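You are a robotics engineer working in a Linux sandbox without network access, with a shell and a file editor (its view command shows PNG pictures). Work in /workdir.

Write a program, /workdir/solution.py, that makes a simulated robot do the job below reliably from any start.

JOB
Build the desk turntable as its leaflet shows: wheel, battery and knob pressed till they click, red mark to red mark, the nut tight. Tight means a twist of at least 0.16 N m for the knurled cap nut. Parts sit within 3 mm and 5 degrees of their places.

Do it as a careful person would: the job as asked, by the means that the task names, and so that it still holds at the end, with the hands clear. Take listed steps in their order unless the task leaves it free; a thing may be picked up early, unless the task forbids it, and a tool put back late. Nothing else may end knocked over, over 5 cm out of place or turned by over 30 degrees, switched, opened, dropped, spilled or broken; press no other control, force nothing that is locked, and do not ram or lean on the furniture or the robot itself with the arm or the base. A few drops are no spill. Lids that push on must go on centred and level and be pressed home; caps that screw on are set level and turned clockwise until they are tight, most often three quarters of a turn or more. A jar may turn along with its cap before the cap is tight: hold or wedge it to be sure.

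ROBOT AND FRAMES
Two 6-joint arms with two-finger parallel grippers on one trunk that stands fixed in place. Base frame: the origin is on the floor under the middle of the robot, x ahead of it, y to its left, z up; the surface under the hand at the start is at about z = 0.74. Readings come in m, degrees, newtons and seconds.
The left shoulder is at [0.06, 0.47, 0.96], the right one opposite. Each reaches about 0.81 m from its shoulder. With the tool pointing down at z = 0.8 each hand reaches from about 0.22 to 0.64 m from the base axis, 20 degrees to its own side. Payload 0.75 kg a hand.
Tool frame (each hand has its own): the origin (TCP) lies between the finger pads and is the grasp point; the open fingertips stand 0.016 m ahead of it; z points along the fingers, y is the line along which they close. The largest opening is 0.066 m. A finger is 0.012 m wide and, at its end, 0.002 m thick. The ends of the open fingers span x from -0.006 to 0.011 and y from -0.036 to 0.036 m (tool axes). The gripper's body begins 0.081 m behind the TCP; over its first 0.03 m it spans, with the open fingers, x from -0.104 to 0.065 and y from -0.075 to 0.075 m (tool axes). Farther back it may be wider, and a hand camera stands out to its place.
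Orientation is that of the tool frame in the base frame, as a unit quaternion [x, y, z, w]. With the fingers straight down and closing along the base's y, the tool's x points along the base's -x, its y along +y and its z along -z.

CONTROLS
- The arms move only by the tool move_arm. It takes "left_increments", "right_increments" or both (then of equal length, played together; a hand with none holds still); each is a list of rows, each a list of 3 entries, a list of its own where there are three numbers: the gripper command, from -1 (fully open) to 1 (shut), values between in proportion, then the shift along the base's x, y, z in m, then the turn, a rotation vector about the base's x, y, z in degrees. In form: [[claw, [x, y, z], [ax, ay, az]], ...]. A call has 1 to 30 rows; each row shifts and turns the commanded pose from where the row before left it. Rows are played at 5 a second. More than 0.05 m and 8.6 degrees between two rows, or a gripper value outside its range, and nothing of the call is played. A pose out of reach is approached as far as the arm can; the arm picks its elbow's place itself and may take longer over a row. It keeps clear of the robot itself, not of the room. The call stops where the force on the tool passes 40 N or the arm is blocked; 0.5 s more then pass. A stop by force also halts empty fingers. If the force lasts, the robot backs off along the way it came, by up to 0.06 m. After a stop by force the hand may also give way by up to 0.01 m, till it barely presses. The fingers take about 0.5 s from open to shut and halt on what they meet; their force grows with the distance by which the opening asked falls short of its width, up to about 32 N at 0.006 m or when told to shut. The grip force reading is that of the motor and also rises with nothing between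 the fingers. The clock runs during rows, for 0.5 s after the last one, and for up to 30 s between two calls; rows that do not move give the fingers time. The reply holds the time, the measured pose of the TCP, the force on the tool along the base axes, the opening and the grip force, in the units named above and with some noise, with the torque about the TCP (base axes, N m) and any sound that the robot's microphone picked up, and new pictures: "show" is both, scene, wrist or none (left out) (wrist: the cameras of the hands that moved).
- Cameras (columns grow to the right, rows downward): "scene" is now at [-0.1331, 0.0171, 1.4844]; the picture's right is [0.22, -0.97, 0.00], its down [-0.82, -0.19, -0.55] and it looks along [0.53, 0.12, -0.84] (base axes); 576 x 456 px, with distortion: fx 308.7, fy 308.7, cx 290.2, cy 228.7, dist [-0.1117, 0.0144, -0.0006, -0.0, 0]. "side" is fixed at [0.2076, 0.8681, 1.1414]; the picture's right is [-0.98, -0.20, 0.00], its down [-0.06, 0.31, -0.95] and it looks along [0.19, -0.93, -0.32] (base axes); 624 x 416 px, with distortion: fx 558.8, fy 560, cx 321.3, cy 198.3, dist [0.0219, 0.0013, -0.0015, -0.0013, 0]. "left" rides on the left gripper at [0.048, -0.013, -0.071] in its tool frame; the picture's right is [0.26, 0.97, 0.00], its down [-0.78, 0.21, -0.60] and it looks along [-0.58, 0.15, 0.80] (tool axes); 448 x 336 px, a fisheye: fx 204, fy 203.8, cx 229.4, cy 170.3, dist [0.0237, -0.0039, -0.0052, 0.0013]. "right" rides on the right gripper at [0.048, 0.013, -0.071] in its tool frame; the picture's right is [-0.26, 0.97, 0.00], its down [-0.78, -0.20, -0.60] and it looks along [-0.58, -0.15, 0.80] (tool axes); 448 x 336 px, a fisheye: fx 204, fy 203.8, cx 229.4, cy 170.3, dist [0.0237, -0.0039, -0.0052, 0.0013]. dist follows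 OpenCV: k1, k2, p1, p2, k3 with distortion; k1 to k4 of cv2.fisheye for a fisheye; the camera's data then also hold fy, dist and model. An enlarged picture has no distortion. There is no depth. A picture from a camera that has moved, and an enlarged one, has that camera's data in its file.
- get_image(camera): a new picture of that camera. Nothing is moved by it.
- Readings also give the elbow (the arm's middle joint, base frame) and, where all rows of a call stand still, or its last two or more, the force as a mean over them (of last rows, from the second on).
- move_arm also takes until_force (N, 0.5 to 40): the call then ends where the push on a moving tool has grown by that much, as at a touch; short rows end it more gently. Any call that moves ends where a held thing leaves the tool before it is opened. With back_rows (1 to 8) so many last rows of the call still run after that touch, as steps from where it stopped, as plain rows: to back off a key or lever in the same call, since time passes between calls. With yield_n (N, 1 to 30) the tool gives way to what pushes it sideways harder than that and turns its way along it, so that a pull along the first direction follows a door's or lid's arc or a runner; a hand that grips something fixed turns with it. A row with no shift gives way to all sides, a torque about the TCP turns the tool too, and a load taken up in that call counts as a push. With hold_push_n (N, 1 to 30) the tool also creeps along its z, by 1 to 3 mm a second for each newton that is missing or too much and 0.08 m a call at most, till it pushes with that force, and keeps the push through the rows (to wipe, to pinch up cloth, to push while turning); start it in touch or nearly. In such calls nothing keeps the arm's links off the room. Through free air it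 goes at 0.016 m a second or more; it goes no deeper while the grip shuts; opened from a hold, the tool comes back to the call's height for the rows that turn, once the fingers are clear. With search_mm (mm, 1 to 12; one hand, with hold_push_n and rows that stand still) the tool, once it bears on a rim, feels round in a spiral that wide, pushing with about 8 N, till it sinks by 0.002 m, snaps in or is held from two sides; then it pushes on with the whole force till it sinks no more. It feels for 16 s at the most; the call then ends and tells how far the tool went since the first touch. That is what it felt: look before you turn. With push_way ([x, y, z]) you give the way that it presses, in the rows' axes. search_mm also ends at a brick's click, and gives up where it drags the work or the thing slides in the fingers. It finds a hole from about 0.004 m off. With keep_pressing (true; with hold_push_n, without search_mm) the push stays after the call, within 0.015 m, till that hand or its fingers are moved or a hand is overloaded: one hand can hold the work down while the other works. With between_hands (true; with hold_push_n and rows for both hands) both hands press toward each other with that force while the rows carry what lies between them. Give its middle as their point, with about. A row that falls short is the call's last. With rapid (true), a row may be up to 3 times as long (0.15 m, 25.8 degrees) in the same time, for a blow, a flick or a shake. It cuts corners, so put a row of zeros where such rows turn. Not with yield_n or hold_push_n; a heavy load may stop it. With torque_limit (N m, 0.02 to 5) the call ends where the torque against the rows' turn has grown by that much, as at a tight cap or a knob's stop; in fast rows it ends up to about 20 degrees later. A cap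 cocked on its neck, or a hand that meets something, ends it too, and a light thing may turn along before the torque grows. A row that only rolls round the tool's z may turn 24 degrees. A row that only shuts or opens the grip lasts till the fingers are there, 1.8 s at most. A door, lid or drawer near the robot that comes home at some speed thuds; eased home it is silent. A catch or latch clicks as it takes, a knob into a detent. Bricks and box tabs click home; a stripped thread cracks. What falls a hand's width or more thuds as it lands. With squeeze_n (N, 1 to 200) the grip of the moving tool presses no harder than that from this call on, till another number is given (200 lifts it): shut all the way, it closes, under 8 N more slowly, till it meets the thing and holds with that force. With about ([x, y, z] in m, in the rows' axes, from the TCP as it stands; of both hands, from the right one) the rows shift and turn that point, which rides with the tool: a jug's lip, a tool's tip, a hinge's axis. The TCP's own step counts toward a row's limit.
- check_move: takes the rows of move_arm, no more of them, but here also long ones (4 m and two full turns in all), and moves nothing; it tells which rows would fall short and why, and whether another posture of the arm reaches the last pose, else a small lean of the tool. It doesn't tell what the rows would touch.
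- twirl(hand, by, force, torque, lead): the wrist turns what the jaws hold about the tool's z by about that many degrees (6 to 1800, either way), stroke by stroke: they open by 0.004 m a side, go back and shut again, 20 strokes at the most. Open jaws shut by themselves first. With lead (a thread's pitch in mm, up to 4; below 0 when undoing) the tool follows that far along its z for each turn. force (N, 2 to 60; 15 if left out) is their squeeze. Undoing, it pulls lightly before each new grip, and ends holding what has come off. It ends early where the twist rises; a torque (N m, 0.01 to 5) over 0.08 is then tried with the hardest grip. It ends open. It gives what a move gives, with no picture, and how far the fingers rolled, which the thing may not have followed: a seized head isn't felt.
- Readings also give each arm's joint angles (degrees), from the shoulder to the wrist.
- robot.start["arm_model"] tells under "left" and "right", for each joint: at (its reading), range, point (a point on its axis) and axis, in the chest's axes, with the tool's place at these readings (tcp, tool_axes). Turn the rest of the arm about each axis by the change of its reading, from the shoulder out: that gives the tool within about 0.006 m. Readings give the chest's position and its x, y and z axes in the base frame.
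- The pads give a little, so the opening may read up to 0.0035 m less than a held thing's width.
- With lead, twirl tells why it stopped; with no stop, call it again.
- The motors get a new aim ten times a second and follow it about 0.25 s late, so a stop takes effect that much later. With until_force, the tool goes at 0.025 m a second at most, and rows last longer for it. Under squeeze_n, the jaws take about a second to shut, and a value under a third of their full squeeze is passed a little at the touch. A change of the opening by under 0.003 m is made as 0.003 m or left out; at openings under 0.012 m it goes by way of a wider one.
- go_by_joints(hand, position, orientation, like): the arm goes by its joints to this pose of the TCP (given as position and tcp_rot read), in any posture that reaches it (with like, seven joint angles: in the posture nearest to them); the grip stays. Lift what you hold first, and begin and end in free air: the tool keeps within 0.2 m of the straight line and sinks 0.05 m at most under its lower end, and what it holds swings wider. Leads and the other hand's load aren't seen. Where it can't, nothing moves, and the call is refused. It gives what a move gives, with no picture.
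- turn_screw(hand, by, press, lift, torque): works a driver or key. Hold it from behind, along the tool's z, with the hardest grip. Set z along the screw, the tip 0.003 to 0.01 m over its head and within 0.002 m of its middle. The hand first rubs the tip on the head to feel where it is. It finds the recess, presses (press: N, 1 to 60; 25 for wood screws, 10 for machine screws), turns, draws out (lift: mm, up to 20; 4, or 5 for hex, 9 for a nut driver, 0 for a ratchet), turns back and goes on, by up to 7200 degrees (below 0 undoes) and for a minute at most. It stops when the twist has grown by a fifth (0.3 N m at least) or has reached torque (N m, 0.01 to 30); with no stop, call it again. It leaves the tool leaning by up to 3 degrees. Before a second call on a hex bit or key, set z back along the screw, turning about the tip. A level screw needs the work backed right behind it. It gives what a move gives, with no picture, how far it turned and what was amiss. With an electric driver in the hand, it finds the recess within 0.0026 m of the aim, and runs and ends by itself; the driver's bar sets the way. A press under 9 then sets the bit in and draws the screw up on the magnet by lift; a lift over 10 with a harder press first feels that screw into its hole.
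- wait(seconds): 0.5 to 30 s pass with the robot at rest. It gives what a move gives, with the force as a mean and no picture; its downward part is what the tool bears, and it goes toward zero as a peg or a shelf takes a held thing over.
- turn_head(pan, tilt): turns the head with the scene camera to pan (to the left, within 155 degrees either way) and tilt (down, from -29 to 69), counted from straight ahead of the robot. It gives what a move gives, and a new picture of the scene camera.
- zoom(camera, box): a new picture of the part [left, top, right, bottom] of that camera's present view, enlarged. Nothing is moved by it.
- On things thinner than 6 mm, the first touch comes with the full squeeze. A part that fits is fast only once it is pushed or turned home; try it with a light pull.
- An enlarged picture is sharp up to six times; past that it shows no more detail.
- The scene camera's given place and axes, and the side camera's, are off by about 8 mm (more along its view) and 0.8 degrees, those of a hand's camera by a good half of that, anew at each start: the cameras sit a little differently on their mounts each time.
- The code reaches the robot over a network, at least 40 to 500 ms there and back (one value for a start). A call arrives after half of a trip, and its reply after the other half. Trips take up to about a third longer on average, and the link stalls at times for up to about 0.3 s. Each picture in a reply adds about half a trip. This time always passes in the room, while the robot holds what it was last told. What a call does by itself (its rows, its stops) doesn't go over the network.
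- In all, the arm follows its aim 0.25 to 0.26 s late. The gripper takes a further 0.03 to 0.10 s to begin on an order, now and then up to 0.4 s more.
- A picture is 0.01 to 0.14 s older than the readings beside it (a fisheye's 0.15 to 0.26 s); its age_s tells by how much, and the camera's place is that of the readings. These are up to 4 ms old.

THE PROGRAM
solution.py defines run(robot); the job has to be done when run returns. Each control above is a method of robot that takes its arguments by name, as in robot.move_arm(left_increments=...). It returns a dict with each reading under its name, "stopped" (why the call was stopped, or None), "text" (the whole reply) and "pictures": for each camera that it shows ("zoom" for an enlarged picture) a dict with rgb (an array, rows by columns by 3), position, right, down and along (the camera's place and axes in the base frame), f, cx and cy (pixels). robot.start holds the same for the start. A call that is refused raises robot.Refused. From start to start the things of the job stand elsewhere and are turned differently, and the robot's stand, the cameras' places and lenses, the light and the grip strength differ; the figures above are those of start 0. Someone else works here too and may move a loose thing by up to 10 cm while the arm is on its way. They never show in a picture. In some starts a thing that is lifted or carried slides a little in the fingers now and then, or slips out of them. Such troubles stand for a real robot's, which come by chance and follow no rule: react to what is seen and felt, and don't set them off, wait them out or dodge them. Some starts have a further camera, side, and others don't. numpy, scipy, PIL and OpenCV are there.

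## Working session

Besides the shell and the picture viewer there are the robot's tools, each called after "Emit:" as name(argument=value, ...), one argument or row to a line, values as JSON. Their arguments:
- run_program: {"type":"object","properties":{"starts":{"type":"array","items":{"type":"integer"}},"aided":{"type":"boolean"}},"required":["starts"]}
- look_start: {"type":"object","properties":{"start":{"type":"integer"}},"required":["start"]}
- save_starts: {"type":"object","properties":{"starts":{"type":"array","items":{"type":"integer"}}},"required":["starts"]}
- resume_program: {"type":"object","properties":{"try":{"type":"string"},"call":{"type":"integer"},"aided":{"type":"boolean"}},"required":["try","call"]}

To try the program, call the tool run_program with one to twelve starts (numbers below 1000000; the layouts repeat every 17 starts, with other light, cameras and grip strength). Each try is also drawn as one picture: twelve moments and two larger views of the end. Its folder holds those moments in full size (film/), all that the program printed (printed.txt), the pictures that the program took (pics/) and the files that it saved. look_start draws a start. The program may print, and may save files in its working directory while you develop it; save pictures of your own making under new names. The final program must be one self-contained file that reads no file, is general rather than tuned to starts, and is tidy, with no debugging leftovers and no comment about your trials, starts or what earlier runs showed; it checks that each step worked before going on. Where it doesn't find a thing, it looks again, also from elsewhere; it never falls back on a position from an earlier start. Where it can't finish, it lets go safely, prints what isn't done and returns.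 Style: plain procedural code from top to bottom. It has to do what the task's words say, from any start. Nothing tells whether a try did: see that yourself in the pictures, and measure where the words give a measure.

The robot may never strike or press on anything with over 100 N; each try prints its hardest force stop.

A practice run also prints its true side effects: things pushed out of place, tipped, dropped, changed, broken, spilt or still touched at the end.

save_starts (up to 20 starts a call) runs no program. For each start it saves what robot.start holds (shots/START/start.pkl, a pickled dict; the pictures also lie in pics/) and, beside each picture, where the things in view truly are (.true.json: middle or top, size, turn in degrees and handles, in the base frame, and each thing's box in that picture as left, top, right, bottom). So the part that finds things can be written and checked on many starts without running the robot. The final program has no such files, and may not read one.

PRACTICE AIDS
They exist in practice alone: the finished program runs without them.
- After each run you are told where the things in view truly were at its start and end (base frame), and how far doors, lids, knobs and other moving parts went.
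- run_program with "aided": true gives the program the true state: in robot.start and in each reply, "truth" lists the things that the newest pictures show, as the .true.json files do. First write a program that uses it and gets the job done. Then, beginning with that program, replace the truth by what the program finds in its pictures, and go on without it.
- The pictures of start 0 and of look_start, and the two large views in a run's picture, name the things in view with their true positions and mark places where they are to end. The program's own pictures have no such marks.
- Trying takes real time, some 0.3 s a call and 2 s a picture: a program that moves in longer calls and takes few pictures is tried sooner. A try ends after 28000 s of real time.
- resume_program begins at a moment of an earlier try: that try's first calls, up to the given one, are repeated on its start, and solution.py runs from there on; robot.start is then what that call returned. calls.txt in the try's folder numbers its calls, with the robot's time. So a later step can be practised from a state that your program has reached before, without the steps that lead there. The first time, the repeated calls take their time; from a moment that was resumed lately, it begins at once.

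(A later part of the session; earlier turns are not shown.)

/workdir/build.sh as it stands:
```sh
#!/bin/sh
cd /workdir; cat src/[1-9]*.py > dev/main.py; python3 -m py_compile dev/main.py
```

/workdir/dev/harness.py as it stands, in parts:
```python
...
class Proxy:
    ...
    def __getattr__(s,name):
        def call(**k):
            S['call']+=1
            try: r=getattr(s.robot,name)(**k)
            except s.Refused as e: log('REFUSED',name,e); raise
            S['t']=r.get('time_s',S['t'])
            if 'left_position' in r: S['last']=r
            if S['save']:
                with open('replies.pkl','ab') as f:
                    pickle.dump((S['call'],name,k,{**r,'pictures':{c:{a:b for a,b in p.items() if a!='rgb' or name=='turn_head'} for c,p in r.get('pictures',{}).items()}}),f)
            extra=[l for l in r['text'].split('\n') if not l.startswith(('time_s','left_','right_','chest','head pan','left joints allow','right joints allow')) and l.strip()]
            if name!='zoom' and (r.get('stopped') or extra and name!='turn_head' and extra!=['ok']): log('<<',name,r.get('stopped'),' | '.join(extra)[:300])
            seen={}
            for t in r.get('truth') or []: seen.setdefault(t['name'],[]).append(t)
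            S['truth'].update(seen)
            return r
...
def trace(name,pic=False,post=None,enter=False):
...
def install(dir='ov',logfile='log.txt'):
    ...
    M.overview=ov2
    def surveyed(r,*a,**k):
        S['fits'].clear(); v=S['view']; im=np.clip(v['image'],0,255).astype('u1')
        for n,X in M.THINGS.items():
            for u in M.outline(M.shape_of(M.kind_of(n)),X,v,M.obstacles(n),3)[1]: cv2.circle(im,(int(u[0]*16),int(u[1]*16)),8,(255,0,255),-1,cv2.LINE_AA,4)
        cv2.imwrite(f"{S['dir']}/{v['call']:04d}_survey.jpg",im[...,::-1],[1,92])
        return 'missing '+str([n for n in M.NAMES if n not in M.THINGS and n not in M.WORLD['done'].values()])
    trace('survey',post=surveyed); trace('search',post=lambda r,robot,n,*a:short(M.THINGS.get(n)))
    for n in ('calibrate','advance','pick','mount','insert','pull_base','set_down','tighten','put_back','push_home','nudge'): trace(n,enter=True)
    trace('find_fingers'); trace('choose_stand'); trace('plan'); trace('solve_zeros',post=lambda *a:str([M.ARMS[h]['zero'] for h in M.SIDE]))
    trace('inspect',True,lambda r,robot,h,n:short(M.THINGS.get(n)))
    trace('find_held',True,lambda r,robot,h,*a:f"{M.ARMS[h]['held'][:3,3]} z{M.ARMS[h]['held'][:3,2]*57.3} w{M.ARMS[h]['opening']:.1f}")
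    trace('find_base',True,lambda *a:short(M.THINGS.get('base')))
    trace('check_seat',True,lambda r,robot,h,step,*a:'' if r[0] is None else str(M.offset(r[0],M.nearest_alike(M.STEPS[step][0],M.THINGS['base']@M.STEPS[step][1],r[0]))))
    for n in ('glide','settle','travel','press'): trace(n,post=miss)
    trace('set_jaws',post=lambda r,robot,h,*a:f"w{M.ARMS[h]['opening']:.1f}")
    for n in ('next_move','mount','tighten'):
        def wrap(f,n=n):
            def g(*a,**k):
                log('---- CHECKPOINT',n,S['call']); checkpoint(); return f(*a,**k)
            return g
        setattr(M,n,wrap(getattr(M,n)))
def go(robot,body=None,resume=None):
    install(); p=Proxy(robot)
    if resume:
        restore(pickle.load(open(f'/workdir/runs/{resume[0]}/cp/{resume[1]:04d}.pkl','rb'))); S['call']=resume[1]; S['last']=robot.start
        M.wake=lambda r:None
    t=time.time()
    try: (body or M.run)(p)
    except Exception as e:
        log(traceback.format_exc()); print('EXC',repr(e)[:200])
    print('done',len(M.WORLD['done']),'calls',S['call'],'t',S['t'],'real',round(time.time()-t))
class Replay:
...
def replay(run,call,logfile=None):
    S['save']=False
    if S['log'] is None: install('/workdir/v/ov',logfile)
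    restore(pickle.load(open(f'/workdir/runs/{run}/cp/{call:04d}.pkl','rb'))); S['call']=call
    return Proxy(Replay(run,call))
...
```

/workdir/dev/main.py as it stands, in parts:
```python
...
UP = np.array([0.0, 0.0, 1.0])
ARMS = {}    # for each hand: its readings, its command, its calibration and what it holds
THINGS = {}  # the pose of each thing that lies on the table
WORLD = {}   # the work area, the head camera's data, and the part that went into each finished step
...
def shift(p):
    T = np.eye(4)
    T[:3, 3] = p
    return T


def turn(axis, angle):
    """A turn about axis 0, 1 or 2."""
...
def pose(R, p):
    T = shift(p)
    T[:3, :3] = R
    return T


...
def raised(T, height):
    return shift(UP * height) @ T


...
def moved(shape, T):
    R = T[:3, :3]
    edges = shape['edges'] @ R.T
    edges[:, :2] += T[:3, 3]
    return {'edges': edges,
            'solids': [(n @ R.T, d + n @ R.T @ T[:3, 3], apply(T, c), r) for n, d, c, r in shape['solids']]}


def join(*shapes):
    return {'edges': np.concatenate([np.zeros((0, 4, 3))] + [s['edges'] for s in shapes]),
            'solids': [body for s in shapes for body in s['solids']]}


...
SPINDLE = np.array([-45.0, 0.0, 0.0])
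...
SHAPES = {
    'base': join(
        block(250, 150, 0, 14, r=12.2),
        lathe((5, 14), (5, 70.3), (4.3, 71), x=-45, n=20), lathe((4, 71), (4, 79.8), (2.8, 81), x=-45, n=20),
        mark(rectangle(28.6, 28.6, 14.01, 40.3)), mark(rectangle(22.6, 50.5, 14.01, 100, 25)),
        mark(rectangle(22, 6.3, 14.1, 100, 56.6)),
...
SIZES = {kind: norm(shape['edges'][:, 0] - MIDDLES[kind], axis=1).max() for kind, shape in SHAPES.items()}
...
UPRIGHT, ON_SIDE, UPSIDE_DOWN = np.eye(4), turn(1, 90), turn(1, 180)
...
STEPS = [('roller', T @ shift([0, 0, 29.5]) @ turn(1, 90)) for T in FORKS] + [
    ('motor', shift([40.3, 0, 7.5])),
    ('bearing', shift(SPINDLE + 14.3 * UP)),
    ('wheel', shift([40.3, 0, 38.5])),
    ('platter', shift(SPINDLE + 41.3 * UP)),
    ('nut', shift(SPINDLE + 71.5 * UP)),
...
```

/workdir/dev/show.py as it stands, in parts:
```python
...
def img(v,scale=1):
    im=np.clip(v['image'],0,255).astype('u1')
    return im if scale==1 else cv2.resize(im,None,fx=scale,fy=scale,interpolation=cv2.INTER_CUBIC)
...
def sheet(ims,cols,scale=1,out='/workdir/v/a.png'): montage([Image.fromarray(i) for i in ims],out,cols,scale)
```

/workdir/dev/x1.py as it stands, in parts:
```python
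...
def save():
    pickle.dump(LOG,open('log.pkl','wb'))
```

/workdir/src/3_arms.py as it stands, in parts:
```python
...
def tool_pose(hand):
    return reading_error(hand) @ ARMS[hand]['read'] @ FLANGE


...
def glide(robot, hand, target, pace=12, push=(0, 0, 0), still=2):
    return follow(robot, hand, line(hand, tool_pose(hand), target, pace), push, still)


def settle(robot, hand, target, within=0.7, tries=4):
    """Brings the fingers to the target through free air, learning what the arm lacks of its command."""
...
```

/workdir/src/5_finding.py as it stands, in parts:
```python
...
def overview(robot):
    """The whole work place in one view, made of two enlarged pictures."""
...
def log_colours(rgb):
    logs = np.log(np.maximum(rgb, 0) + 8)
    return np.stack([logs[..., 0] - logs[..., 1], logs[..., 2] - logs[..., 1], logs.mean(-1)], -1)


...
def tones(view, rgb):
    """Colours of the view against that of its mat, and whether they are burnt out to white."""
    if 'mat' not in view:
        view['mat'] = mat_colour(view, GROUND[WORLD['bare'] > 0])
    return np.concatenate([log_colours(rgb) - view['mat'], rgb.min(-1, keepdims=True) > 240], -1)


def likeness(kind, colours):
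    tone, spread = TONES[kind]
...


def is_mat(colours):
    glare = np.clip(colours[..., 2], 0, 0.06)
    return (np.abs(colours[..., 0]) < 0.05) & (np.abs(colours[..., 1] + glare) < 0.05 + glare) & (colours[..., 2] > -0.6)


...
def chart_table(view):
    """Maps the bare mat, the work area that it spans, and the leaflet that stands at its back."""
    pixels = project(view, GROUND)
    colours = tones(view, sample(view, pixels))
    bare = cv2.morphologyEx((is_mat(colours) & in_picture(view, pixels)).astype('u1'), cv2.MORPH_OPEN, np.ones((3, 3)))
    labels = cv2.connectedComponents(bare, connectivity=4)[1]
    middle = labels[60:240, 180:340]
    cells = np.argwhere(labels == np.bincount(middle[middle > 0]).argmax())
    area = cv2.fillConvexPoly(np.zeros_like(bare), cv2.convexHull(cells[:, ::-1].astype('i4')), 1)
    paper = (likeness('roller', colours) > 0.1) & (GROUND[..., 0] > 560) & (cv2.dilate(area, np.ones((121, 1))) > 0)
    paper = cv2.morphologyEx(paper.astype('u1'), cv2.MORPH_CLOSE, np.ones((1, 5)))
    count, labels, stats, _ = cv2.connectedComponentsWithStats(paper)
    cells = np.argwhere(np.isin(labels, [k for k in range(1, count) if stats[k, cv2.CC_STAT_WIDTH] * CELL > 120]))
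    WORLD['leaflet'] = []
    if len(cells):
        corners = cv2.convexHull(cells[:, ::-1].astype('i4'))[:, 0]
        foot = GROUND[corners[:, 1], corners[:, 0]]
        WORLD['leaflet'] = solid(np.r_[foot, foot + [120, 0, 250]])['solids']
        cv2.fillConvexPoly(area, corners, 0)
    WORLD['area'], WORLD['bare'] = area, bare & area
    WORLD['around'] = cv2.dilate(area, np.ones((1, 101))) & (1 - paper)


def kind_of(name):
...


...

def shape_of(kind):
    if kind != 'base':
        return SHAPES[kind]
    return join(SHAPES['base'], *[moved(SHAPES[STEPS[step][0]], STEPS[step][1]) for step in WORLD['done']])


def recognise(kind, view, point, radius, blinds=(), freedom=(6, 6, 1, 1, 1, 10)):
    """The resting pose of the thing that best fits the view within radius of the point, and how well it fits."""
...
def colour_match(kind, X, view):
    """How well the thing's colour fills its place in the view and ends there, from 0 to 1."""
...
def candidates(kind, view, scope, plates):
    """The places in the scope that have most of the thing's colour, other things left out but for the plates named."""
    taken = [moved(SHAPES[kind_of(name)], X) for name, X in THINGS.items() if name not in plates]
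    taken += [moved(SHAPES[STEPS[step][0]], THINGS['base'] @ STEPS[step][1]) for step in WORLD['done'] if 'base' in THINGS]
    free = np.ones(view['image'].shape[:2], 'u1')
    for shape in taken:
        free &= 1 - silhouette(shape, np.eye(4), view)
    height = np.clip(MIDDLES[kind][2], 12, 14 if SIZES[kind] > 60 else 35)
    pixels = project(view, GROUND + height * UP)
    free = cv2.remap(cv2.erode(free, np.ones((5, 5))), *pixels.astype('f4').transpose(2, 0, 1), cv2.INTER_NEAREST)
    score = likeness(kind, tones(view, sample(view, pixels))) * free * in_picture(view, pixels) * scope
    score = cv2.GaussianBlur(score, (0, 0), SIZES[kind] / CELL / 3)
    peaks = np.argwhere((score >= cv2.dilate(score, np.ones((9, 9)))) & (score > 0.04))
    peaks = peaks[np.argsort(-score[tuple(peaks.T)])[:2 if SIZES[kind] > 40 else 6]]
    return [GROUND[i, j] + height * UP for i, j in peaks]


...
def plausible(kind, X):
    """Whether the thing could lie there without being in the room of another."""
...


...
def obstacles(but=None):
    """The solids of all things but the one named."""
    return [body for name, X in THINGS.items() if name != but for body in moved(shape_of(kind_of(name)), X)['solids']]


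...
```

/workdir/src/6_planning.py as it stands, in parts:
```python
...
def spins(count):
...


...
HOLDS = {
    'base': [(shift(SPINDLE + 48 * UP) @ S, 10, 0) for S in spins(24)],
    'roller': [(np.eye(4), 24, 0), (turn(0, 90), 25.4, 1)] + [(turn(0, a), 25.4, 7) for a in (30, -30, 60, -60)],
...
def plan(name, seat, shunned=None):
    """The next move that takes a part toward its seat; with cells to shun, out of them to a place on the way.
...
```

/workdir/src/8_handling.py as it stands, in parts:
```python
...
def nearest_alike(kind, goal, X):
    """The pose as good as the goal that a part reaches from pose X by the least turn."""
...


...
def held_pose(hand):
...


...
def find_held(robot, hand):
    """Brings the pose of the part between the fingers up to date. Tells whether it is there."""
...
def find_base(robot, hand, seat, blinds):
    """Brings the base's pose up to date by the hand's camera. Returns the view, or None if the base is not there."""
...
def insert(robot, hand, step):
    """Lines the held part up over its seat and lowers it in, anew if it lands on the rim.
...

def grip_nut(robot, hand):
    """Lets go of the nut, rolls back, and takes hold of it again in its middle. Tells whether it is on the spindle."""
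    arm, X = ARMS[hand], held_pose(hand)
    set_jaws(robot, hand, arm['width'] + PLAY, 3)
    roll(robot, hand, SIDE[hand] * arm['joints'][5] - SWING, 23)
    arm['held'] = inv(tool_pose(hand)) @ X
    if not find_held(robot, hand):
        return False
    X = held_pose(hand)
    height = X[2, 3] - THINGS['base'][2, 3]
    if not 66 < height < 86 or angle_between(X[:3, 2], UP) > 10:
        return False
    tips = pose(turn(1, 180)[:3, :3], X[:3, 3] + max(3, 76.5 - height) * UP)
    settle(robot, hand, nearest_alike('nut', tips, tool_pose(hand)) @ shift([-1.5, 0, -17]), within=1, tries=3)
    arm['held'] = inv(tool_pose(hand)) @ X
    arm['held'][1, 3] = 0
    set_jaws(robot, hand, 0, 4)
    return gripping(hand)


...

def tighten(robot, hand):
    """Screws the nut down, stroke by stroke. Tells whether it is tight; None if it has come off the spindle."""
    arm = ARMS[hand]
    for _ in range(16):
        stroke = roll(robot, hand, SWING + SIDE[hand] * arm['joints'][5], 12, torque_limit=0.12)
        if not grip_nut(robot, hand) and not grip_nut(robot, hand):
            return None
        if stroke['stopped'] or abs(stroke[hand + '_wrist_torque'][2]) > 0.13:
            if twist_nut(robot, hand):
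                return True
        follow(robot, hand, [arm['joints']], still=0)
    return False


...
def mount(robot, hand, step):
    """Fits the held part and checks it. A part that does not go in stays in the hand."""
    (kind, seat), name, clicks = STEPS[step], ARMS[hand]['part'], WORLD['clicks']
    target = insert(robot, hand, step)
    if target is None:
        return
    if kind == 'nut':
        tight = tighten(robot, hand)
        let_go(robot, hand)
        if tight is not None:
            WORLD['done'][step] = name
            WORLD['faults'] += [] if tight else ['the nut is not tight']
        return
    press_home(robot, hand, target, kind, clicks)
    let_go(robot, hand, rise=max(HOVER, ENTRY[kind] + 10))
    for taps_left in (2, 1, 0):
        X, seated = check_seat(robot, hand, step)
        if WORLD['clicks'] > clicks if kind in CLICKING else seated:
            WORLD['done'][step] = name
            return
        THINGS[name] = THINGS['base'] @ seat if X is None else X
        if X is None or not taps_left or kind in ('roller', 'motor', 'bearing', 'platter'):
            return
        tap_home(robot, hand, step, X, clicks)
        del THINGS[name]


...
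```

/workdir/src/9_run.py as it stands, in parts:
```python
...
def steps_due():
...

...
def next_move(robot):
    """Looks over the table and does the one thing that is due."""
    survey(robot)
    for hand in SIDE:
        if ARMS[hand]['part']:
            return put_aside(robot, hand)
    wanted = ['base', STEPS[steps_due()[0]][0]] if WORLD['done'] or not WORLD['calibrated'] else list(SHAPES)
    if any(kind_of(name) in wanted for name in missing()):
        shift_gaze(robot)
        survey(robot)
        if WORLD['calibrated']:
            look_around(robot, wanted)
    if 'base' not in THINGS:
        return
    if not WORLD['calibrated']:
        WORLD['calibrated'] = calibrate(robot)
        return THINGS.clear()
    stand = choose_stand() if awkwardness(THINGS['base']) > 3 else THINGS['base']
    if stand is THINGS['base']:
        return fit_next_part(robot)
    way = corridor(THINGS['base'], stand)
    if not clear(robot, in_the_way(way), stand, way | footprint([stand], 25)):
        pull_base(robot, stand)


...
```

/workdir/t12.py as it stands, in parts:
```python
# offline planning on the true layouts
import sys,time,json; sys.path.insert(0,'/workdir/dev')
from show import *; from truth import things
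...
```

```bash
cd /workdir && python3 - <<'E'
def sub(f,a,b):
    s=open(f).read(); assert s.count(a)==1,(f,a,s.count(a)); open(f,'w').write(s.replace(a,b))
f='src/5_finding.py'
sub(f,'''    """The solids of all things but the one named."""
    return [body for name, X in THINGS.items() if name != but for body in moved(shape_of(kind_of(name)), X)['solids']]
''','''    """The solids of all things but the one named, the fitted parts among them."""
    lying = [moved(SHAPES[kind_of(name)], X) for name, X in THINGS.items() if name != but]
    return join(*lying, *fitted_shapes())['solids']
''')
sub(f,'''    taken += [moved(SHAPES[STEPS[step][0]], THINGS['base'] @ STEPS[step][1]) for step in WORLD['done'] if 'base' in THINGS]
''','')
sub(f,"    for shape in taken:","    for shape in taken + fitted_shapes():")
sub(f,'''def shape_of(kind):''','''def fitted_shapes():
    return [moved(SHAPES[STEPS[step][0]], THINGS['base'] @ STEPS[step][1]) for step in WORLD['done'] if 'base' in THINGS]


def shape_of(kind):
    """A thing's shape; the base's has the parts that are fitted to it."""''')
f='src/6_planning.py'
sub(f,"'base': [(shift(SPINDLE + 48 * UP) @ S, 10, 0) for S in spins(24)],","'base': [(shift(SPINDLE + z * UP) @ S, width, cost) for z, width, cost in ((53, 10, 0), (62, 36, 20)) for S in spins(12)],")
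f='src/8_handling.py'
sub(f,'''    if not find_held(robot, hand):
        return False
    X = held_pose(hand)
    height''','''    if not find_held(robot, hand):
        glide(robot, hand, raised(tool_pose(hand), 30))
        find_base(robot, hand, seat, ())
        X = raised(THINGS['base'] @ seat, 4)
        settle(robot, hand, raised(over_nut(hand, X), 20), within=1.5)
        arm['held'] = inv(tool_pose(hand)) @ X
        if not find_held(robot, hand):
            return False
    X = held_pose(hand)
    height''')
sub(f,'''    tips = pose(turn(1, 180)[:3, :3], X[:3, 3] + max(3, 76.5 - height) * UP)
    settle(robot, hand, nearest_alike('nut', tips, tool_pose(hand)) @ shift([-1.5, 0, -17]), within=1, tries=3)
''','''    settle(robot, hand, over_nut(hand, X), within=1, tries=3)
''')
sub(f,'''def grip_nut(robot, hand):''','''def over_nut(hand, X):
    """The tool's pose for turning the nut at pose X: upright, the fingertips clear of the platter's hub."""
    tips = np.r_[X[:2, 3], max(X[2, 3] + 3, THINGS['base'][2, 3] + 76.5)]
    return nearest_alike('nut', shift(tips) @ UPSIDE_DOWN, tool_pose(hand)) @ shift([-1.5, 0, -17])


def grip_nut(robot, hand, seat):''')
sub(f,"def tighten(robot, hand):","def tighten(robot, hand, seat):")
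sub(f,"if not grip_nut(robot, hand) and not grip_nut(robot, hand):","if not grip_nut(robot, hand, seat) and not grip_nut(robot, hand, seat):")
sub(f,"tight = tighten(robot, hand)","tight = tighten(robot, hand, seat)")
f='src/9_run.py'
sub(f,"wanted = ['base', STEPS[steps_due()[0]][0]] if WORLD['done'] or not WORLD['calibrated'] else list(SHAPES)","wanted = ['base'] + [STEPS[step][0] for step in steps_due()[:None if WORLD['gazes'] < 2 else 1] if WORLD['calibrated']]")
sub(f,"    if stand is THINGS['base']:","    if stand is THINGS['base'] or not plan('base', stand):")
# harness
f='dev/harness.py'
sub(f,"('calibrate','advance','pick','mount','insert','pull_base','set_down','tighten','put_back','push_home','nudge')","('calibrate','advance','pick','mount','insert','pull_base','set_down','tighten','put_aside','tap_home','audit','look_around','twist_nut','grip_nut')")
sub(f,"    trace('set_jaws'","    trace('roll',post=lambda r,robot,h,*a,**k:f\"q{M.ARMS[h]['joints'][5]:.1f} T{r[h+'_wrist_torque'][2]} w{M.ARMS[h]['opening']:.1f} z{M.held_pose(h)[2,3]-M.THINGS['base'][2,3]:.1f}\")\n    trace('set_jaws'")
sub(f,"'left joints allow','right joints allow'","'left joints allow','right joints allow','truth'")
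sub(f,"    print('done',len(M.WORLD['done'])","    print('done',len(M.WORLD['done']),'cpu',round(time.process_time())")
E
./build.sh && cat > solution.py <<'E'
import sys; sys.path.insert(0,'/workdir/dev')
import harness as H
def run(robot):
    H.go(robot)
E
cat > t13.py <<'E'
import sys; sys.path.insert(0,'/workdir/dev')
import harness as H; from show import *
r=H.replay('010_start12',114); r.robot.n=116; M.WORLD['in vain']={}
v=M.overview(r); M.chart_table(v); print(v['mat']); sc=cv2.erode(M.WORLD['area'],np.ones((5,5)))
for kind in ('roller','nut'):
  for p in M.candidates(kind,v,sc,()):
    X,q=M.recognise(kind,v,p,0.6*M.SIZES[kind]); print(kind,p,round(q,2),round(M.colour_match(kind,X,v),2),M.plausible(kind,X))
im=img(v); T=M.tones(v,v['image']); L=M.likeness('roller',T); L2=M.likeness('nut',T)
A=cv2.resize((np.dstack([M.WORLD['area'],M.WORLD['around'],M.WORLD['bare']])*200)[::-1,::-1].astype('u1'),None,fx=1.3,fy=1.3)
sheet([im,np.dstack([L,L2,M.is_mat(T)*0.4]).__mul__(255).astype('u1'),A],2,0.7)
E
python3 t13.py; python3 t12.py 4 7 13 | cut -c1-150
```

```text
[-0.11  0.09  5.51]
roller [ 406. -108.  752.] 0.64 1.0 True
roller [420. 252. 752.] 0.65 1.0 True
roller [380. 206. 752.] 0.66 1.0 True
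roller [542. 234. 752.] 0.69 1.0 True
roller [ 698. -214.  752.] 0.37 0.49 True
roller [ 700. -176.  752.] 0.56 0.64 True
nut [ 406. -108.  752.] 0.74 1.0 True
nut [420. 252. 752.] 0.63 1.0 True
nut [542. 234. 752.] 0.64 0.96 True
nut [380. 206. 752.] 0.57 0.98 True
nut [ 696. -210.  752.] 0.41 0.41 True
nut [ 698. -178.  752.] 0.61 0.37 True
4 [566.   9.] -> [340.  15.] 0.1 missing []
   clear  motor r7>7(3)* guard r7>7(3)* wheel l0>0(3)*
     rol l22>22(1) rol l7>37(6) rol l0>0(1) mot r0>0(0) bea l0>0(0) whe l7>7(0) pla r15>15(0) nut r15>15(8)* l15>15(4)* l0>0(0) gua r0>0(0) kno r0>0(0
7 [523. -15.] -> [325.   0.] 0.1 missing []
   clear  roller 1 l15>0(7)* motor l0>0(63)* guard r0>0(3)* wheel l7>7(4)* nut r0>0(4)*
     rol l0>0(0) rol l30>30(3) rol l15>0(7) mot l15>15(1) bea l0>0(0) whe l7>7(0) pla r15>15(0) nut r0>0(1) gua r0>0(0) kno r0>0(0) bat r7>7(9)* r45>4
13 [551. -27.] -> [340. -30.] 0.5 missing []
   clear  roller 3 l15>0(20)* motor r0>0(3)* wheel r7>7(3)* nut r0>0(3)* battery l0>0(7)*
     rol l0>0(0) rol l10>45(4) rol l0>0(0) mot r0>0(0) bea l0>0(0) whe r0>0(0) pla r7>7(0) nut r0>0(0) gua r0>0(0) kno r0>0(0) bat l37>52(8)* r0>0(0) 
```

View /workdir/v/a.png

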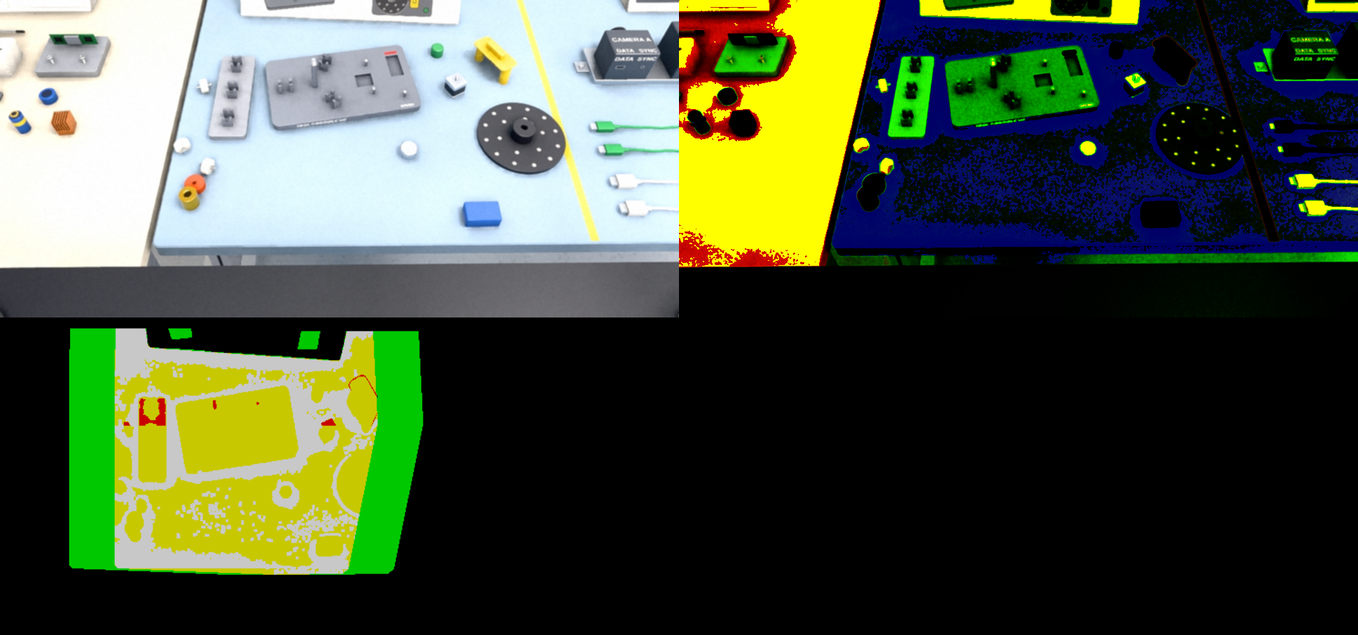

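```bash
cd /workdir && python3 - <<'E'
def sub(f,a,b):
    s=open(f).read(); assert s.count(a)==1,(f,a,s.count(a)); open(f,'w').write(s.replace(a,b))
f='src/5_finding.py'
sub(f,'"""Colours of the view against that of its mat, and whether they are burnt out to white."""','"""Colours of the view against that of its mat, and whether all channels, or any, are overexposed."""')
sub(f,"return np.concatenate([log_colours(rgb) - view['mat'], rgb.min(-1, keepdims=True) > 240], -1)","return np.concatenate([log_colours(rgb) - view['mat'], np.stack([rgb.min(-1), rgb.max(-1)], -1) > 240], -1)")
sub(f,"glare = np.clip(colours[..., 2], 0, 0.06)","glare = np.clip(colours[..., 2], 0, 0.06) + 0.04 * colours[..., 4]")
sub(f,"    WORLD['leaflet'] = []\n","    WORLD.update(leaflet=[], area=area, around=cv2.dilate(area, np.ones((1, 101))))\n")
sub(f,"""        cv2.fillConvexPoly(area, corners, 0)
    WORLD['area'], WORLD['bare'] = area, bare & area
    WORLD['around'] = cv2.dilate(area, np.ones((1, 101))) & (1 - paper)""","""        for scope in ('area', 'around'):
            cv2.fillConvexPoly(WORLD[scope], corners, 0)
    WORLD['bare'] = bare & area""")
E
./build.sh; python3 t13.py >/dev/null; python3 - <<'E'
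from PIL import Image
im=Image.open('/workdir/v/a.png'); im.resize((im.width*2//3,im.height*2//3)).save('/workdir/v/a.png')
E
```

```text
(no output)
```

Emit:
run_program(
  starts=[1,4,6,9,12,13],
  aided=true,
)

```text
start 1: the program ran to its end; ended at 791 s after 453 calls; force stops 0; side effects: none; picture: runs/015_start1/film.png
truly, at the start (base frame, m): turntable base middle [0.5, 0.032, 0.781], turned -78.0 degrees; roller middle [0.489, 0.256, 0.764], turned -30.0 degrees; roller middle [0.349, 0.093, 0.752], turned 148.0 degrees; roller middle [0.444, 0.256, 0.764], turned -12.0 degrees; brass bearing middle [0.358, 0.183, 0.754], turned 6.0 degrees; stepper motor middle [0.35, 0.234, 0.76], turned -71.0 degrees; dotted platter middle [0.505, -0.222, 0.755], turned -102.0 degrees; wheel guard middle [0.317, -0.039, 0.768], turned -76.0 degrees; drive wheel middle [0.244, 0.205, 0.747], turned -89.0 degrees; knurled cap nut middle [0.242, 0.264, 0.748], turned 97.0 degrees; battery pack middle [0.325, -0.111, 0.751], turned 120.0 degrees; speed knob middle [0.275, -0.172, 0.75], turned -175.0 degrees; roller holder middle [0.486, 0.231, 0.756], turned -88.0 degrees; copper heat sink middle [0.408, 0.5, 0.757], turned -84.0 degrees; laser window middle [0.473, 0.55, 0.747], turned -90.0 degrees; laser module middle [0.408, 0.57, 0.761], turned -90.0 degrees
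truly, at the end (base frame, m): turntable base middle [0.343, 0.039, 0.781], turned -78.0 degrees; roller middle [0.381, 0.068, 0.77], turned -18.0 degrees; roller middle [0.323, 0.131, 0.77], turned 102.0 degrees; roller middle [0.297, 0.049, 0.77], turned 43.0 degrees; brass bearing middle [0.333, 0.083, 0.769], turned -40.0 degrees; stepper motor middle [0.352, -0.001, 0.768], turned -167.0 degrees; dotted platter middle [0.333, 0.083, 0.797], turned -45.0 degrees; wheel guard middle [0.354, -0.01, 0.783], turned -78.0 degrees; drive wheel middle [0.352, -0.001, 0.786], turned -75.0 degrees; knurled cap nut middle [0.334, 0.083, 0.82], turned 83.0 degrees; battery pack middle [0.434, -0.196, 0.755], turned 121.0 degrees; speed knob middle [0.275, -0.172, 0.75], turned -175.0 degrees; white lead middle [0.273, -0.493, 0.743]; copper heat sink middle [0.408, 0.5, 0.757], turned -84.0 degrees; green lead middle [0.378, -0.493, 0.743]; laser module middle [0.408, 0.57, 0.761], turned -90.0 degrees
Not done: the knob is not fitted; the battery is not fitted.
done 9 cpu 66 calls 453 t 769.6 real 858

start 4: the program ran to its end; ended at 1051 s after 543 calls; force stops 0; side effects: none; picture: runs/015_start4/film.png
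truly, at the start (base frame, m): turntable base middle [0.566, 0.009, 0.781], turned -90.0 degrees; roller middle [0.61, 0.177, 0.764], turned 145.0 degrees; roller middle [0.493, 0.17, 0.764], turned 58.0 degrees; roller middle [0.44, 0.242, 0.752], turned -133.0 degrees; brass bearing middle [0.306, 0.173, 0.754], turned 122.0 degrees; stepper motor middle [0.349, 0.003, 0.76], turned -89.0 degrees; dotted platter middle [0.59, -0.272, 0.755], turned 101.0 degrees; wheel guard middle [0.423, -0.02, 0.768], turned -36.0 degrees; drive wheel middle [0.436, 0.097, 0.747], turned 172.0 degrees; knurled cap nut middle [0.406, -0.213, 0.748], turned 159.0 degrees; battery pack middle [0.445, -0.155, 0.751], turned 82.0 degrees; speed knob middle [0.317, -0.174, 0.75], turned -130.0 degrees; roller holder middle [0.523, 0.185, 0.756], turned -90.0 degrees; white plug middle [0.3, -0.429, 0.746], turned 0.0 degrees; white plug middle [0.346, -0.429, 0.746], turned 0.0 degrees; green plug middle [0.405, -0.429, 0.745], turned 0.0 degrees
truly, at the end (base frame, m): turntable base middle [0.364, 0.038, 0.781], turned -71.0 degrees; roller middle [0.317, 0.043, 0.77], turned 50.0 degrees; roller middle [0.398, 0.072, 0.77], turned 169.0 degrees; roller middle [0.333, 0.128, 0.77], turned 109.0 degrees; brass bearing middle [0.35, 0.081, 0.769], turned 103.0 degrees; stepper motor middle [0.378, 0.0, 0.768], turned -161.0 degrees; dotted platter middle [0.35, 0.081, 0.797], turned 134.0 degrees; wheel guard middle [0.38, -0.009, 0.783], turned -71.0 degrees; drive wheel middle [0.378, 0.0, 0.786], turned 83.0 degrees; knurled cap nut middle [0.349, 0.081, 0.82], turned -84.0 degrees; battery pack middle [0.445, -0.155, 0.751], turned 82.0 degrees; speed knob middle [0.317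, -0.174, 0.75], turned -130.0 degrees; white plug middle [0.3, -0.429, 0.746], turned 0.0 degrees; white lead middle [0.323, -0.543, 0.743]; white plug middle [0.346, -0.429, 0.746], turned 0.0 degrees; green plug middle [0.405, -0.429, 0.745], turned 0.0 degrees
Not done: the knob is not fitted; the battery is not fitted.
done 9 cpu 90 calls 543 t 1021.5 real 1170

start 6: the program ran to its end; ended at 1132 s after 580 calls; force stops 0; side effects: none; picture: runs/015_start6/film.png
truly, at the start (base frame, m): turntable base middle [0.537, 0.007, 0.781], turned -89.0 degrees; roller middle [0.456, 0.242, 0.751], turned 17.0 degrees; roller middle [0.382, 0.248, 0.752], turned 151.0 degrees; roller middle [0.302, 0.188, 0.752], turned -103.0 degrees; brass bearing middle [0.413, -0.011, 0.754], turned -4.0 degrees; stepper motor middle [0.361, -0.223, 0.76], turned 15.0 degrees; dotted platter middle [0.532, -0.262, 0.755], turned -38.0 degrees; wheel guard middle [0.345, -0.112, 0.768], turned 85.0 degrees; drive wheel middle [0.401, 0.122, 0.747], turned 141.0 degrees; knurled cap nut middle [0.339, 0.018, 0.748], turned -88.0 degrees; battery pack middle [0.368, -0.319, 0.751], turned 42.0 degrees; speed knob middle [0.424, 0.041, 0.75], turned -110.0 degrees; roller holder middle [0.561, 0.201, 0.756], turned -88.0 degrees; copper heat sink middle [0.458, 0.45, 0.757], turned -84.0 degrees; white plug middle [0.346, -0.429, 0.746], turned 0.0 degrees; white plug middle [0.3, -0.429, 0.746], turned 0.0 degrees
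truly, at the end (base frame, m): turntable base middle [0.361, 0.016, 0.781], turned -56.0 degrees; roller middle [0.287, -0.101, 0.751], turned -3.0 degrees; roller middle [0.386, 0.056, 0.77], turned -176.0 degrees; roller middle [0.309, 0.094, 0.77], turned -56.0 degrees; brass bearing middle [0.351, 0.205, 0.754], turned 65.0 degrees; stepper motor middle [0.361, -0.223, 0.76], turned 15.0 degrees; dotted platter middle [0.532, -0.262, 0.755], turned -38.0 degrees; wheel guard middle [0.444, -0.394, 0.774], turned -180.0 degrees; drive wheel middle [0.416, 0.205, 0.747], turned 140.0 degrees; knurled cap nut middle [0.316, 0.234, 0.748], turned -105.0 degrees; battery pack middle [0.368, -0.319, 0.751], turned 42.0 degrees; speed knob middle [0.276, -0.012, 0.75], turned -65.0 degrees; white plug middle [0.3, -0.429, 0.746], turned 0.0 degrees; white lead middle [0.323, -0.544, 0.743]; white plug middle [0.346, -0.429, 0.746], turned 0.0 degrees; green plug middle [0.405, -0.429, 0.745], turned 0.0 degrees
Not done: the roller is not fitted; the motor is not fitted; the bearing is not fitted; the wheel is not fitted; the platter is not fitted; the nut is not fitted; the guard is not fitted; the knob is not fitted; the battery is not fitted.
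done 2 cpu 66 calls 580 t 1132.0 real 1022

start 9: the program ran to its end; ended at 992 s after 538 calls; force stops 0; side effects: none; picture: runs/015_start9/film.png
truly, at the start (base frame, m): turntable base middle [0.484, -0.009, 0.781], turned -81.0 degrees; roller middle [0.325, -0.019, 0.752], turned -98.0 degrees; roller middle [0.51, 0.236, 0.752], turned 71.0 degrees; roller middle [0.296, 0.061, 0.752], turned 167.0 degrees; brass bearing middle [0.337, 0.227, 0.754], turned -109.0 degrees; stepper motor middle [0.303, 0.132, 0.76], turned 114.0 degrees; dotted platter middle [0.498, -0.281, 0.755], turned -9.0 degrees; wheel guard middle [0.328, -0.12, 0.768], turned -80.0 degrees; drive wheel middle [0.262, 0.234, 0.747], turned -52.0 degrees; knurled cap nut middle [0.267, 0.011, 0.748], turned -41.0 degrees; battery pack middle [0.316, -0.183, 0.751], turned -106.0 degrees; speed knob middle [0.317, -0.25, 0.75], turned -159.0 degrees; roller holder middle [0.473, 0.185, 0.756], turned -90.0 degrees; white plug middle [0.296, -0.429, 0.746], turned 0.0 degrees; white plug middle [0.25, -0.429, 0.746], turned 0.0 degrees; green plug middle [0.355, -0.429, 0.745], turned 0.0 degrees
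truly, at the end (base frame, m): turntable base middle [0.361, -0.096, 0.781], turned -61.0 degrees; roller middle [0.314, -0.013, 0.77], turned -61.0 degrees; roller middle [0.314, -0.1, 0.77], turned 59.0 degrees; roller middle [0.389, -0.057, 0.77], turned 179.0 degrees; brass bearing middle [0.339, -0.057, 0.769], turned -68.0 degrees; stepper motor middle [0.381, -0.131, 0.768], turned 119.0 degrees; dotted platter middle [0.339, -0.057, 0.797], turned 47.0 degrees; wheel guard middle [0.386, -0.139, 0.783], turned -60.0 degrees; drive wheel middle [0.381, -0.131, 0.786], turned -56.0 degrees; knurled cap nut middle [0.339, -0.057, 0.82], turned 16.0 degrees; battery pack middle [0.458, -0.262, 0.755], turned -60.0 degrees; speed knob middle [0.317, -0.25, 0.75], turned -159.0 degrees; white plug middle [0.296, -0.429, 0.746], turned 0.0 degrees; laser module middle [0.408, 0.52, 0.761], turned -90.0 degrees; green plug middle [0.355, -0.429, 0.745], turned 0.0 degrees; white lead middle [0.273, -0.544, 0.743]
Not done: the knob is not fitted; the battery is not fitted.
done 9 cpu 64 calls 538 t 966.1 real 1059

start 12: the program ran to its end; ended at 929 s after 534 calls; force stops 0; side effects: none; picture: runs/015_start12/film.png
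truly, at the start (base frame, m): turntable base middle [0.543, 0.002, 0.781], turned -80.0 degrees; roller middle [0.386, 0.203, 0.752], turned 67.0 degrees; roller middle [0.541, 0.237, 0.752], turned -74.0 degrees; roller middle [0.415, 0.253, 0.752], turned 29.0 degrees; brass bearing middle [0.318, 0.225, 0.754], turned -114.0 degrees; stepper motor middle [0.31, 0.032, 0.76], turned 114.0 degrees; dotted platter middle [0.433, -0.288, 0.755], turned 158.0 degrees; wheel guard middle [0.312, -0.111, 0.768], turned 39.0 degrees; drive wheel middle [0.414, 0.034, 0.747], turned 8.0 degrees; knurled cap nut middle [0.405, -0.104, 0.748], turned 86.0 degrees; battery pack middle [0.29, -0.201, 0.751], turned -179.0 degrees; speed knob middle [0.625, -0.174, 0.75], turned 173.0 degrees; roller holder middle [0.523, 0.185, 0.756], turned -90.0 degrees; copper heat sink middle [0.458, 0.45, 0.757], turned -84.0 degrees; white plug middle [0.3, -0.429, 0.746], turned 0.0 degrees; white plug middle [0.346, -0.429, 0.746], turned 0.0 degrees
truly, at the end (base frame, m): turntable base middle [0.367, -0.003, 0.781], turned -61.0 degrees; roller middle [0.319, -0.007, 0.77], turned 59.0 degrees; roller middle [0.395, 0.036, 0.77], turned -1.0 degrees; roller middle [0.32, 0.08, 0.77], turned -60.0 degrees; brass bearing middle [0.345, 0.036, 0.769], turned -97.0 degrees; stepper motor middle [0.387, -0.038, 0.768], turned 119.0 degrees; dotted platter middle [0.345, 0.036, 0.797], turned -73.0 degrees; wheel guard middle [0.293, -0.372, 0.754], turned -58.0 degrees; drive wheel middle [0.387, -0.038, 0.786], turned 4.0 degrees; knurled cap nut middle [0.345, 0.037, 0.82], turned -101.0 degrees; battery pack middle [0.29, -0.201, 0.751], turned -179.0 degrees; speed knob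 middle [0.625, -0.174, 0.75], turned 173.0 degrees; white lead middle [0.323, -0.544, 0.743]; white plug middle [0.299, -0.43, 0.746], turned 0.0 degrees; white plug middle [0.347, -0.429, 0.746], turned 0.0 degrees; green plug middle [0.405, -0.429, 0.745], turned 0.0 degrees
Not done: the nut is not fitted; the guard is not fitted; the knob is not fitted; the battery is not fitted.
done 7 cpu 67 calls 534 t 897.2 real 1030

start 13: the program ran to its end; ended at 512 s after 255 calls; force stops 0; side effects: none; picture: runs/015_start13/film.png
truly, at the start (base frame, m): turntable base middle [0.551, -0.027, 0.781], turned -81.0 degrees; roller middle [0.309, 0.129, 0.752], turned -130.0 degrees; roller middle [0.62, 0.216, 0.751], turned -122.0 degrees; roller middle [0.53, 0.11, 0.752], turned 45.0 degrees; brass bearing middle [0.33, 0.221, 0.754], turned -108.0 degrees; stepper motor middle [0.361, -0.11, 0.76], turned 180.0 degrees; dotted platter middle [0.535, -0.285, 0.755], turned 139.0 degrees; wheel guard middle [0.364, -0.226, 0.768], turned -67.0 degrees; drive wheel middle [0.338, 0.019, 0.747], turned 2.0 degrees; knurled cap nut middle [0.4, -0.054, 0.748], turned 78.0 degrees; battery pack middle [0.411, 0.08, 0.751], turned 31.0 degrees; speed knob middle [0.285, -0.187, 0.75], turned -84.0 degrees; roller holder middle [0.562, 0.176, 0.756], turned -105.0 degrees; white plug middle [0.3, -0.429, 0.746], turned 0.0 degrees; white plug middle [0.346, -0.429, 0.746], turned 0.0 degrees; green plug middle [0.405, -0.429, 0.745], turned 0.0 degrees
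truly, at the end (base frame, m): turntable base middle [0.37, -0.015, 0.781], turned -49.0 degrees; roller middle [0.391, 0.028, 0.77], turned 11.0 degrees; roller middle [0.62, 0.216, 0.751], turned -122.0 degrees; roller middle [0.308, 0.057, 0.77], turned -49.0 degrees; brass bearing middle [0.33, 0.221, 0.754], turned -108.0 degrees; stepper motor middle [0.319, -0.316, 0.76], turned 119.0 degrees; dotted platter middle [0.535, -0.285, 0.755], turned 139.0 degrees; wheel guard middle [0.364, -0.226, 0.768], turned -67.0 degrees; drive wheel middle [0.447, -0.213, 0.747], turned -25.0 degrees; knurled cap nut middle [0.372, 0.182, 0.748], turned -179.0 degrees; battery pack middle [0.408, -0.294, 0.755], turned -61.0 degrees; speed knob middle [0.285, -0.187, 0.75], turned -84.0 degrees; white lead middle [0.323, -0.543, 0.743]; white plug middle [0.3, -0.429, 0.746], turned 0.0 degrees; white plug middle [0.346, -0.429, 0.746], turned 0.0 degrees; laser module middle [0.458, 0.52, 0.761], turned -90.0 degrees
Not done: the roller is not fitted; the motor is not fitted; the bearing is not fitted; the wheel is not fitted; the platter is not fitted; the nut is not fitted; the guard is not fitted; the knob is not fitted; the battery is not fitted.
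done 2 cpu 169 calls 255 t 397.4 real 618
```

```bash
cd /workdir && ./lg 015_start1 395 420 'plan|survey|advance|check|<<|stand' | cut -c1-150 | head -14; echo ---13; ./lg 015_start13 170 215 'plan|survey|advance|inspect|<<|stand' | head -12 | cut -c1-190; echo ---12; W=130 ./lg 015_start12 340 470 'nut|roll|<<|check|survey' | grep -v 'find_held\|^[0-9]* grip_nut' | head -50
```

```text
405 = check_seat 8 -> (<349.8,-12.4,753.7 t0.4 y-79> True) [[0.87]] [-0.2 -0.3 -0.5 -0.1 -0.3 -0.4]
405 = advance 
409 = survey missing []
409 = plan knob <313.2,-70.8,754.5 t0.3 y-78> 
409 = plan knob <313.2,-70.8,754.5 t0.3 y-78> . 
409 = plan battery <384.7,-56.0,746.3 t0.3 y-78> . -> {hand=right width=50 pick=<277.6,-126.2,758.2 t37.6 y107> put=<426.4,-193.8,766.7 t52.5 y120> pl
409 advance battery 10 <339.8,36.8,739.9 t0.3 y-78> .
409 = plan battery <384.7,-56.0,746.3 t0.3 y-78> . -> {hand=right width=50 pick=<277.6,-126.2,758.2 t37.6 y107> put=<426.4,-193.8,766.7 t52.5 y120> pl
---13
187 = advance 
191 = survey missing []
191 = plan roller 1 <391.0,31.6,769.3 t89.7 y-121> -> {hand=left width=24 pick=<305.0,130.0,762.9 t0.5 y51> put=<393.5,32.1,780.3 t0.3 y-169> place=None cost=2.73} 
191 = plan roller 2 <391.0,31.6,769.3 t89.7 y-121> -> {hand=left width=24 pick=<614.6,228.8,762.0 t10.7 y-111> put=<385.1,30.4,778.9 t44.7 y-169> place=None cost=3.38} 
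191 advance roller 1 1
191 = plan roller 1 <391.0,31.6,769.3 t89.7 y-121> None -> {hand=left width=24 pick=<305.0,130.0,762.9 t0.5 y51> put=<393.5,32.1,780.3 t0.3 y-169> place=None cost=2.73} 
194 = inspect roller 1 [[0.81, 0.83]] <306.6,131.0,751.0 t89.4 y-130>
215 = advance 
---12
346 << move_arm None heard: snap
350 = check_seat 5 -> (<395.3,-35.4,778.1 t0.7 y-61> True) [[0.82]] [-0.2 -0.2 0. -0.2 0.4 0. ]
350 audit (roller bearing)
352 = check_seat 0 -> (<330.1,82.9,768.7 t87.5 y-72> True) [[0.84]] [-0. -0.2 0.2 -2. -1.1 -0.1]
353 = check_seat 1 -> (None False) [[0.0]] 
354 = check_seat 2 -> (<329.1,-3.3,768.9 t88.4 y-109> True) [[0.8]] [-0.3 0.1 0.2 -1.3 0.8 -1.6]
355 = check_seat 4 -> (<355.7,39.4,753.4 t1.1 y-63> True) [[0.81]] [ 0.8 -0.1 0.1 0.1 -1. 0. ]
359 = check_seat 1 -> (<404.4,36.7,767.9 t89.8 y-58> True) [[0.81]] [ 0.5 -0.5 0. -0. -0.5 -0.2]
363 = survey missing []
386 = check_seat 6 -> (<352.9,38.9,780.3 t0.2 y-61> True) [[0.92]] [-0.3 0.4 -0.6 -0.2 0.1 0. ]
390 = survey missing []
390 = plan nut <353.3,38.2,811.1 t0.3 y-61> -> {hand=right width=28 pick=<348.5,-127.3,761.1 t0.3 y-149> put=<351.2,39.4,832.1 t0.
390 advance nut 7
390 pick nut <353.3,38.2,811.1 t0.3 y-61> None
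390 = plan nut <353.3,38.2,811.1 t0.3 y-61> None -> {hand=right width=28 pick=<348.5,-127.3,761.1 t0.3 y-149> put=<351.2,39.4,832.
392 = inspect nut [[0.78, 0.8]] <347.1,-129.2,739.4 t0.7 y1>
409 = roll 245.57 12 -> . q160.1 T0.05 w26.6 z77.1
411 = roll -320.15 23 -> . q-159.8 T-0.05 w40.7 z73.9
414 = grip_nut 
416 = roll 319.02 12 -> . q159.7 T0.04 w26.8 z77.0
418 = roll -319.69 23 -> . q-159.5 T0.04 w40.9 z76.3
423 = grip_nut 
425 = roll 319.51 12 -> . q159.5 T0.02 w26.6 z74.6
427 = roll -319.74 23 -> . q-159.7 T-0.02 w40.7 z74.9
431 = grip_nut 
433 = roll 319.53 12 -> . q159.8 T0.04 w26.6 z74.4
435 = roll -319.79 23 -> . q-159.8 T-0.03 w40.7 z77.6
439 = grip_nut 
441 = roll 319.49 12 -> . q159.6 T0.07 w27.0 z73.4
443 = roll -319.63 23 -> . q-159.7 T-0.02 w41.0 z71.9
447 = grip_nut 
449 = roll 319.70 12 -> . q159.6 T0.02 w26.6 z72.3
451 = roll -319.72 23 -> . q-159.5 T0.0 w40.7 z72.6
455 = grip_nut 
457 << move_arm stopped in row 28 (right hand): the torque grew by the amount asked; the commanded pose is now the measured one st
457 = roll 319.27 12 -> . q151.5 T-0.2 w26.6 z71.5
459 = roll -310.50 23 -> . q-159.1 T-0.03 w40.5 z66.5
464 = grip_nut 
464 twist_nut right
466 = roll 6 4 -> . q-154.2 T0.17 w26.8 z72.0
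467 = roll 6 4 -> . q-148.7 T0.22 w26.8 z72.0
468 = roll 6 4 -> . q-142.4 T0.21 w26.8 z72.3
469 = roll 6 4 -> . q-136.3 T0.27 w26.8 z72.6
470 = roll 6 4 -> . q-130.1 T0.19 w26.6 z73.2
```

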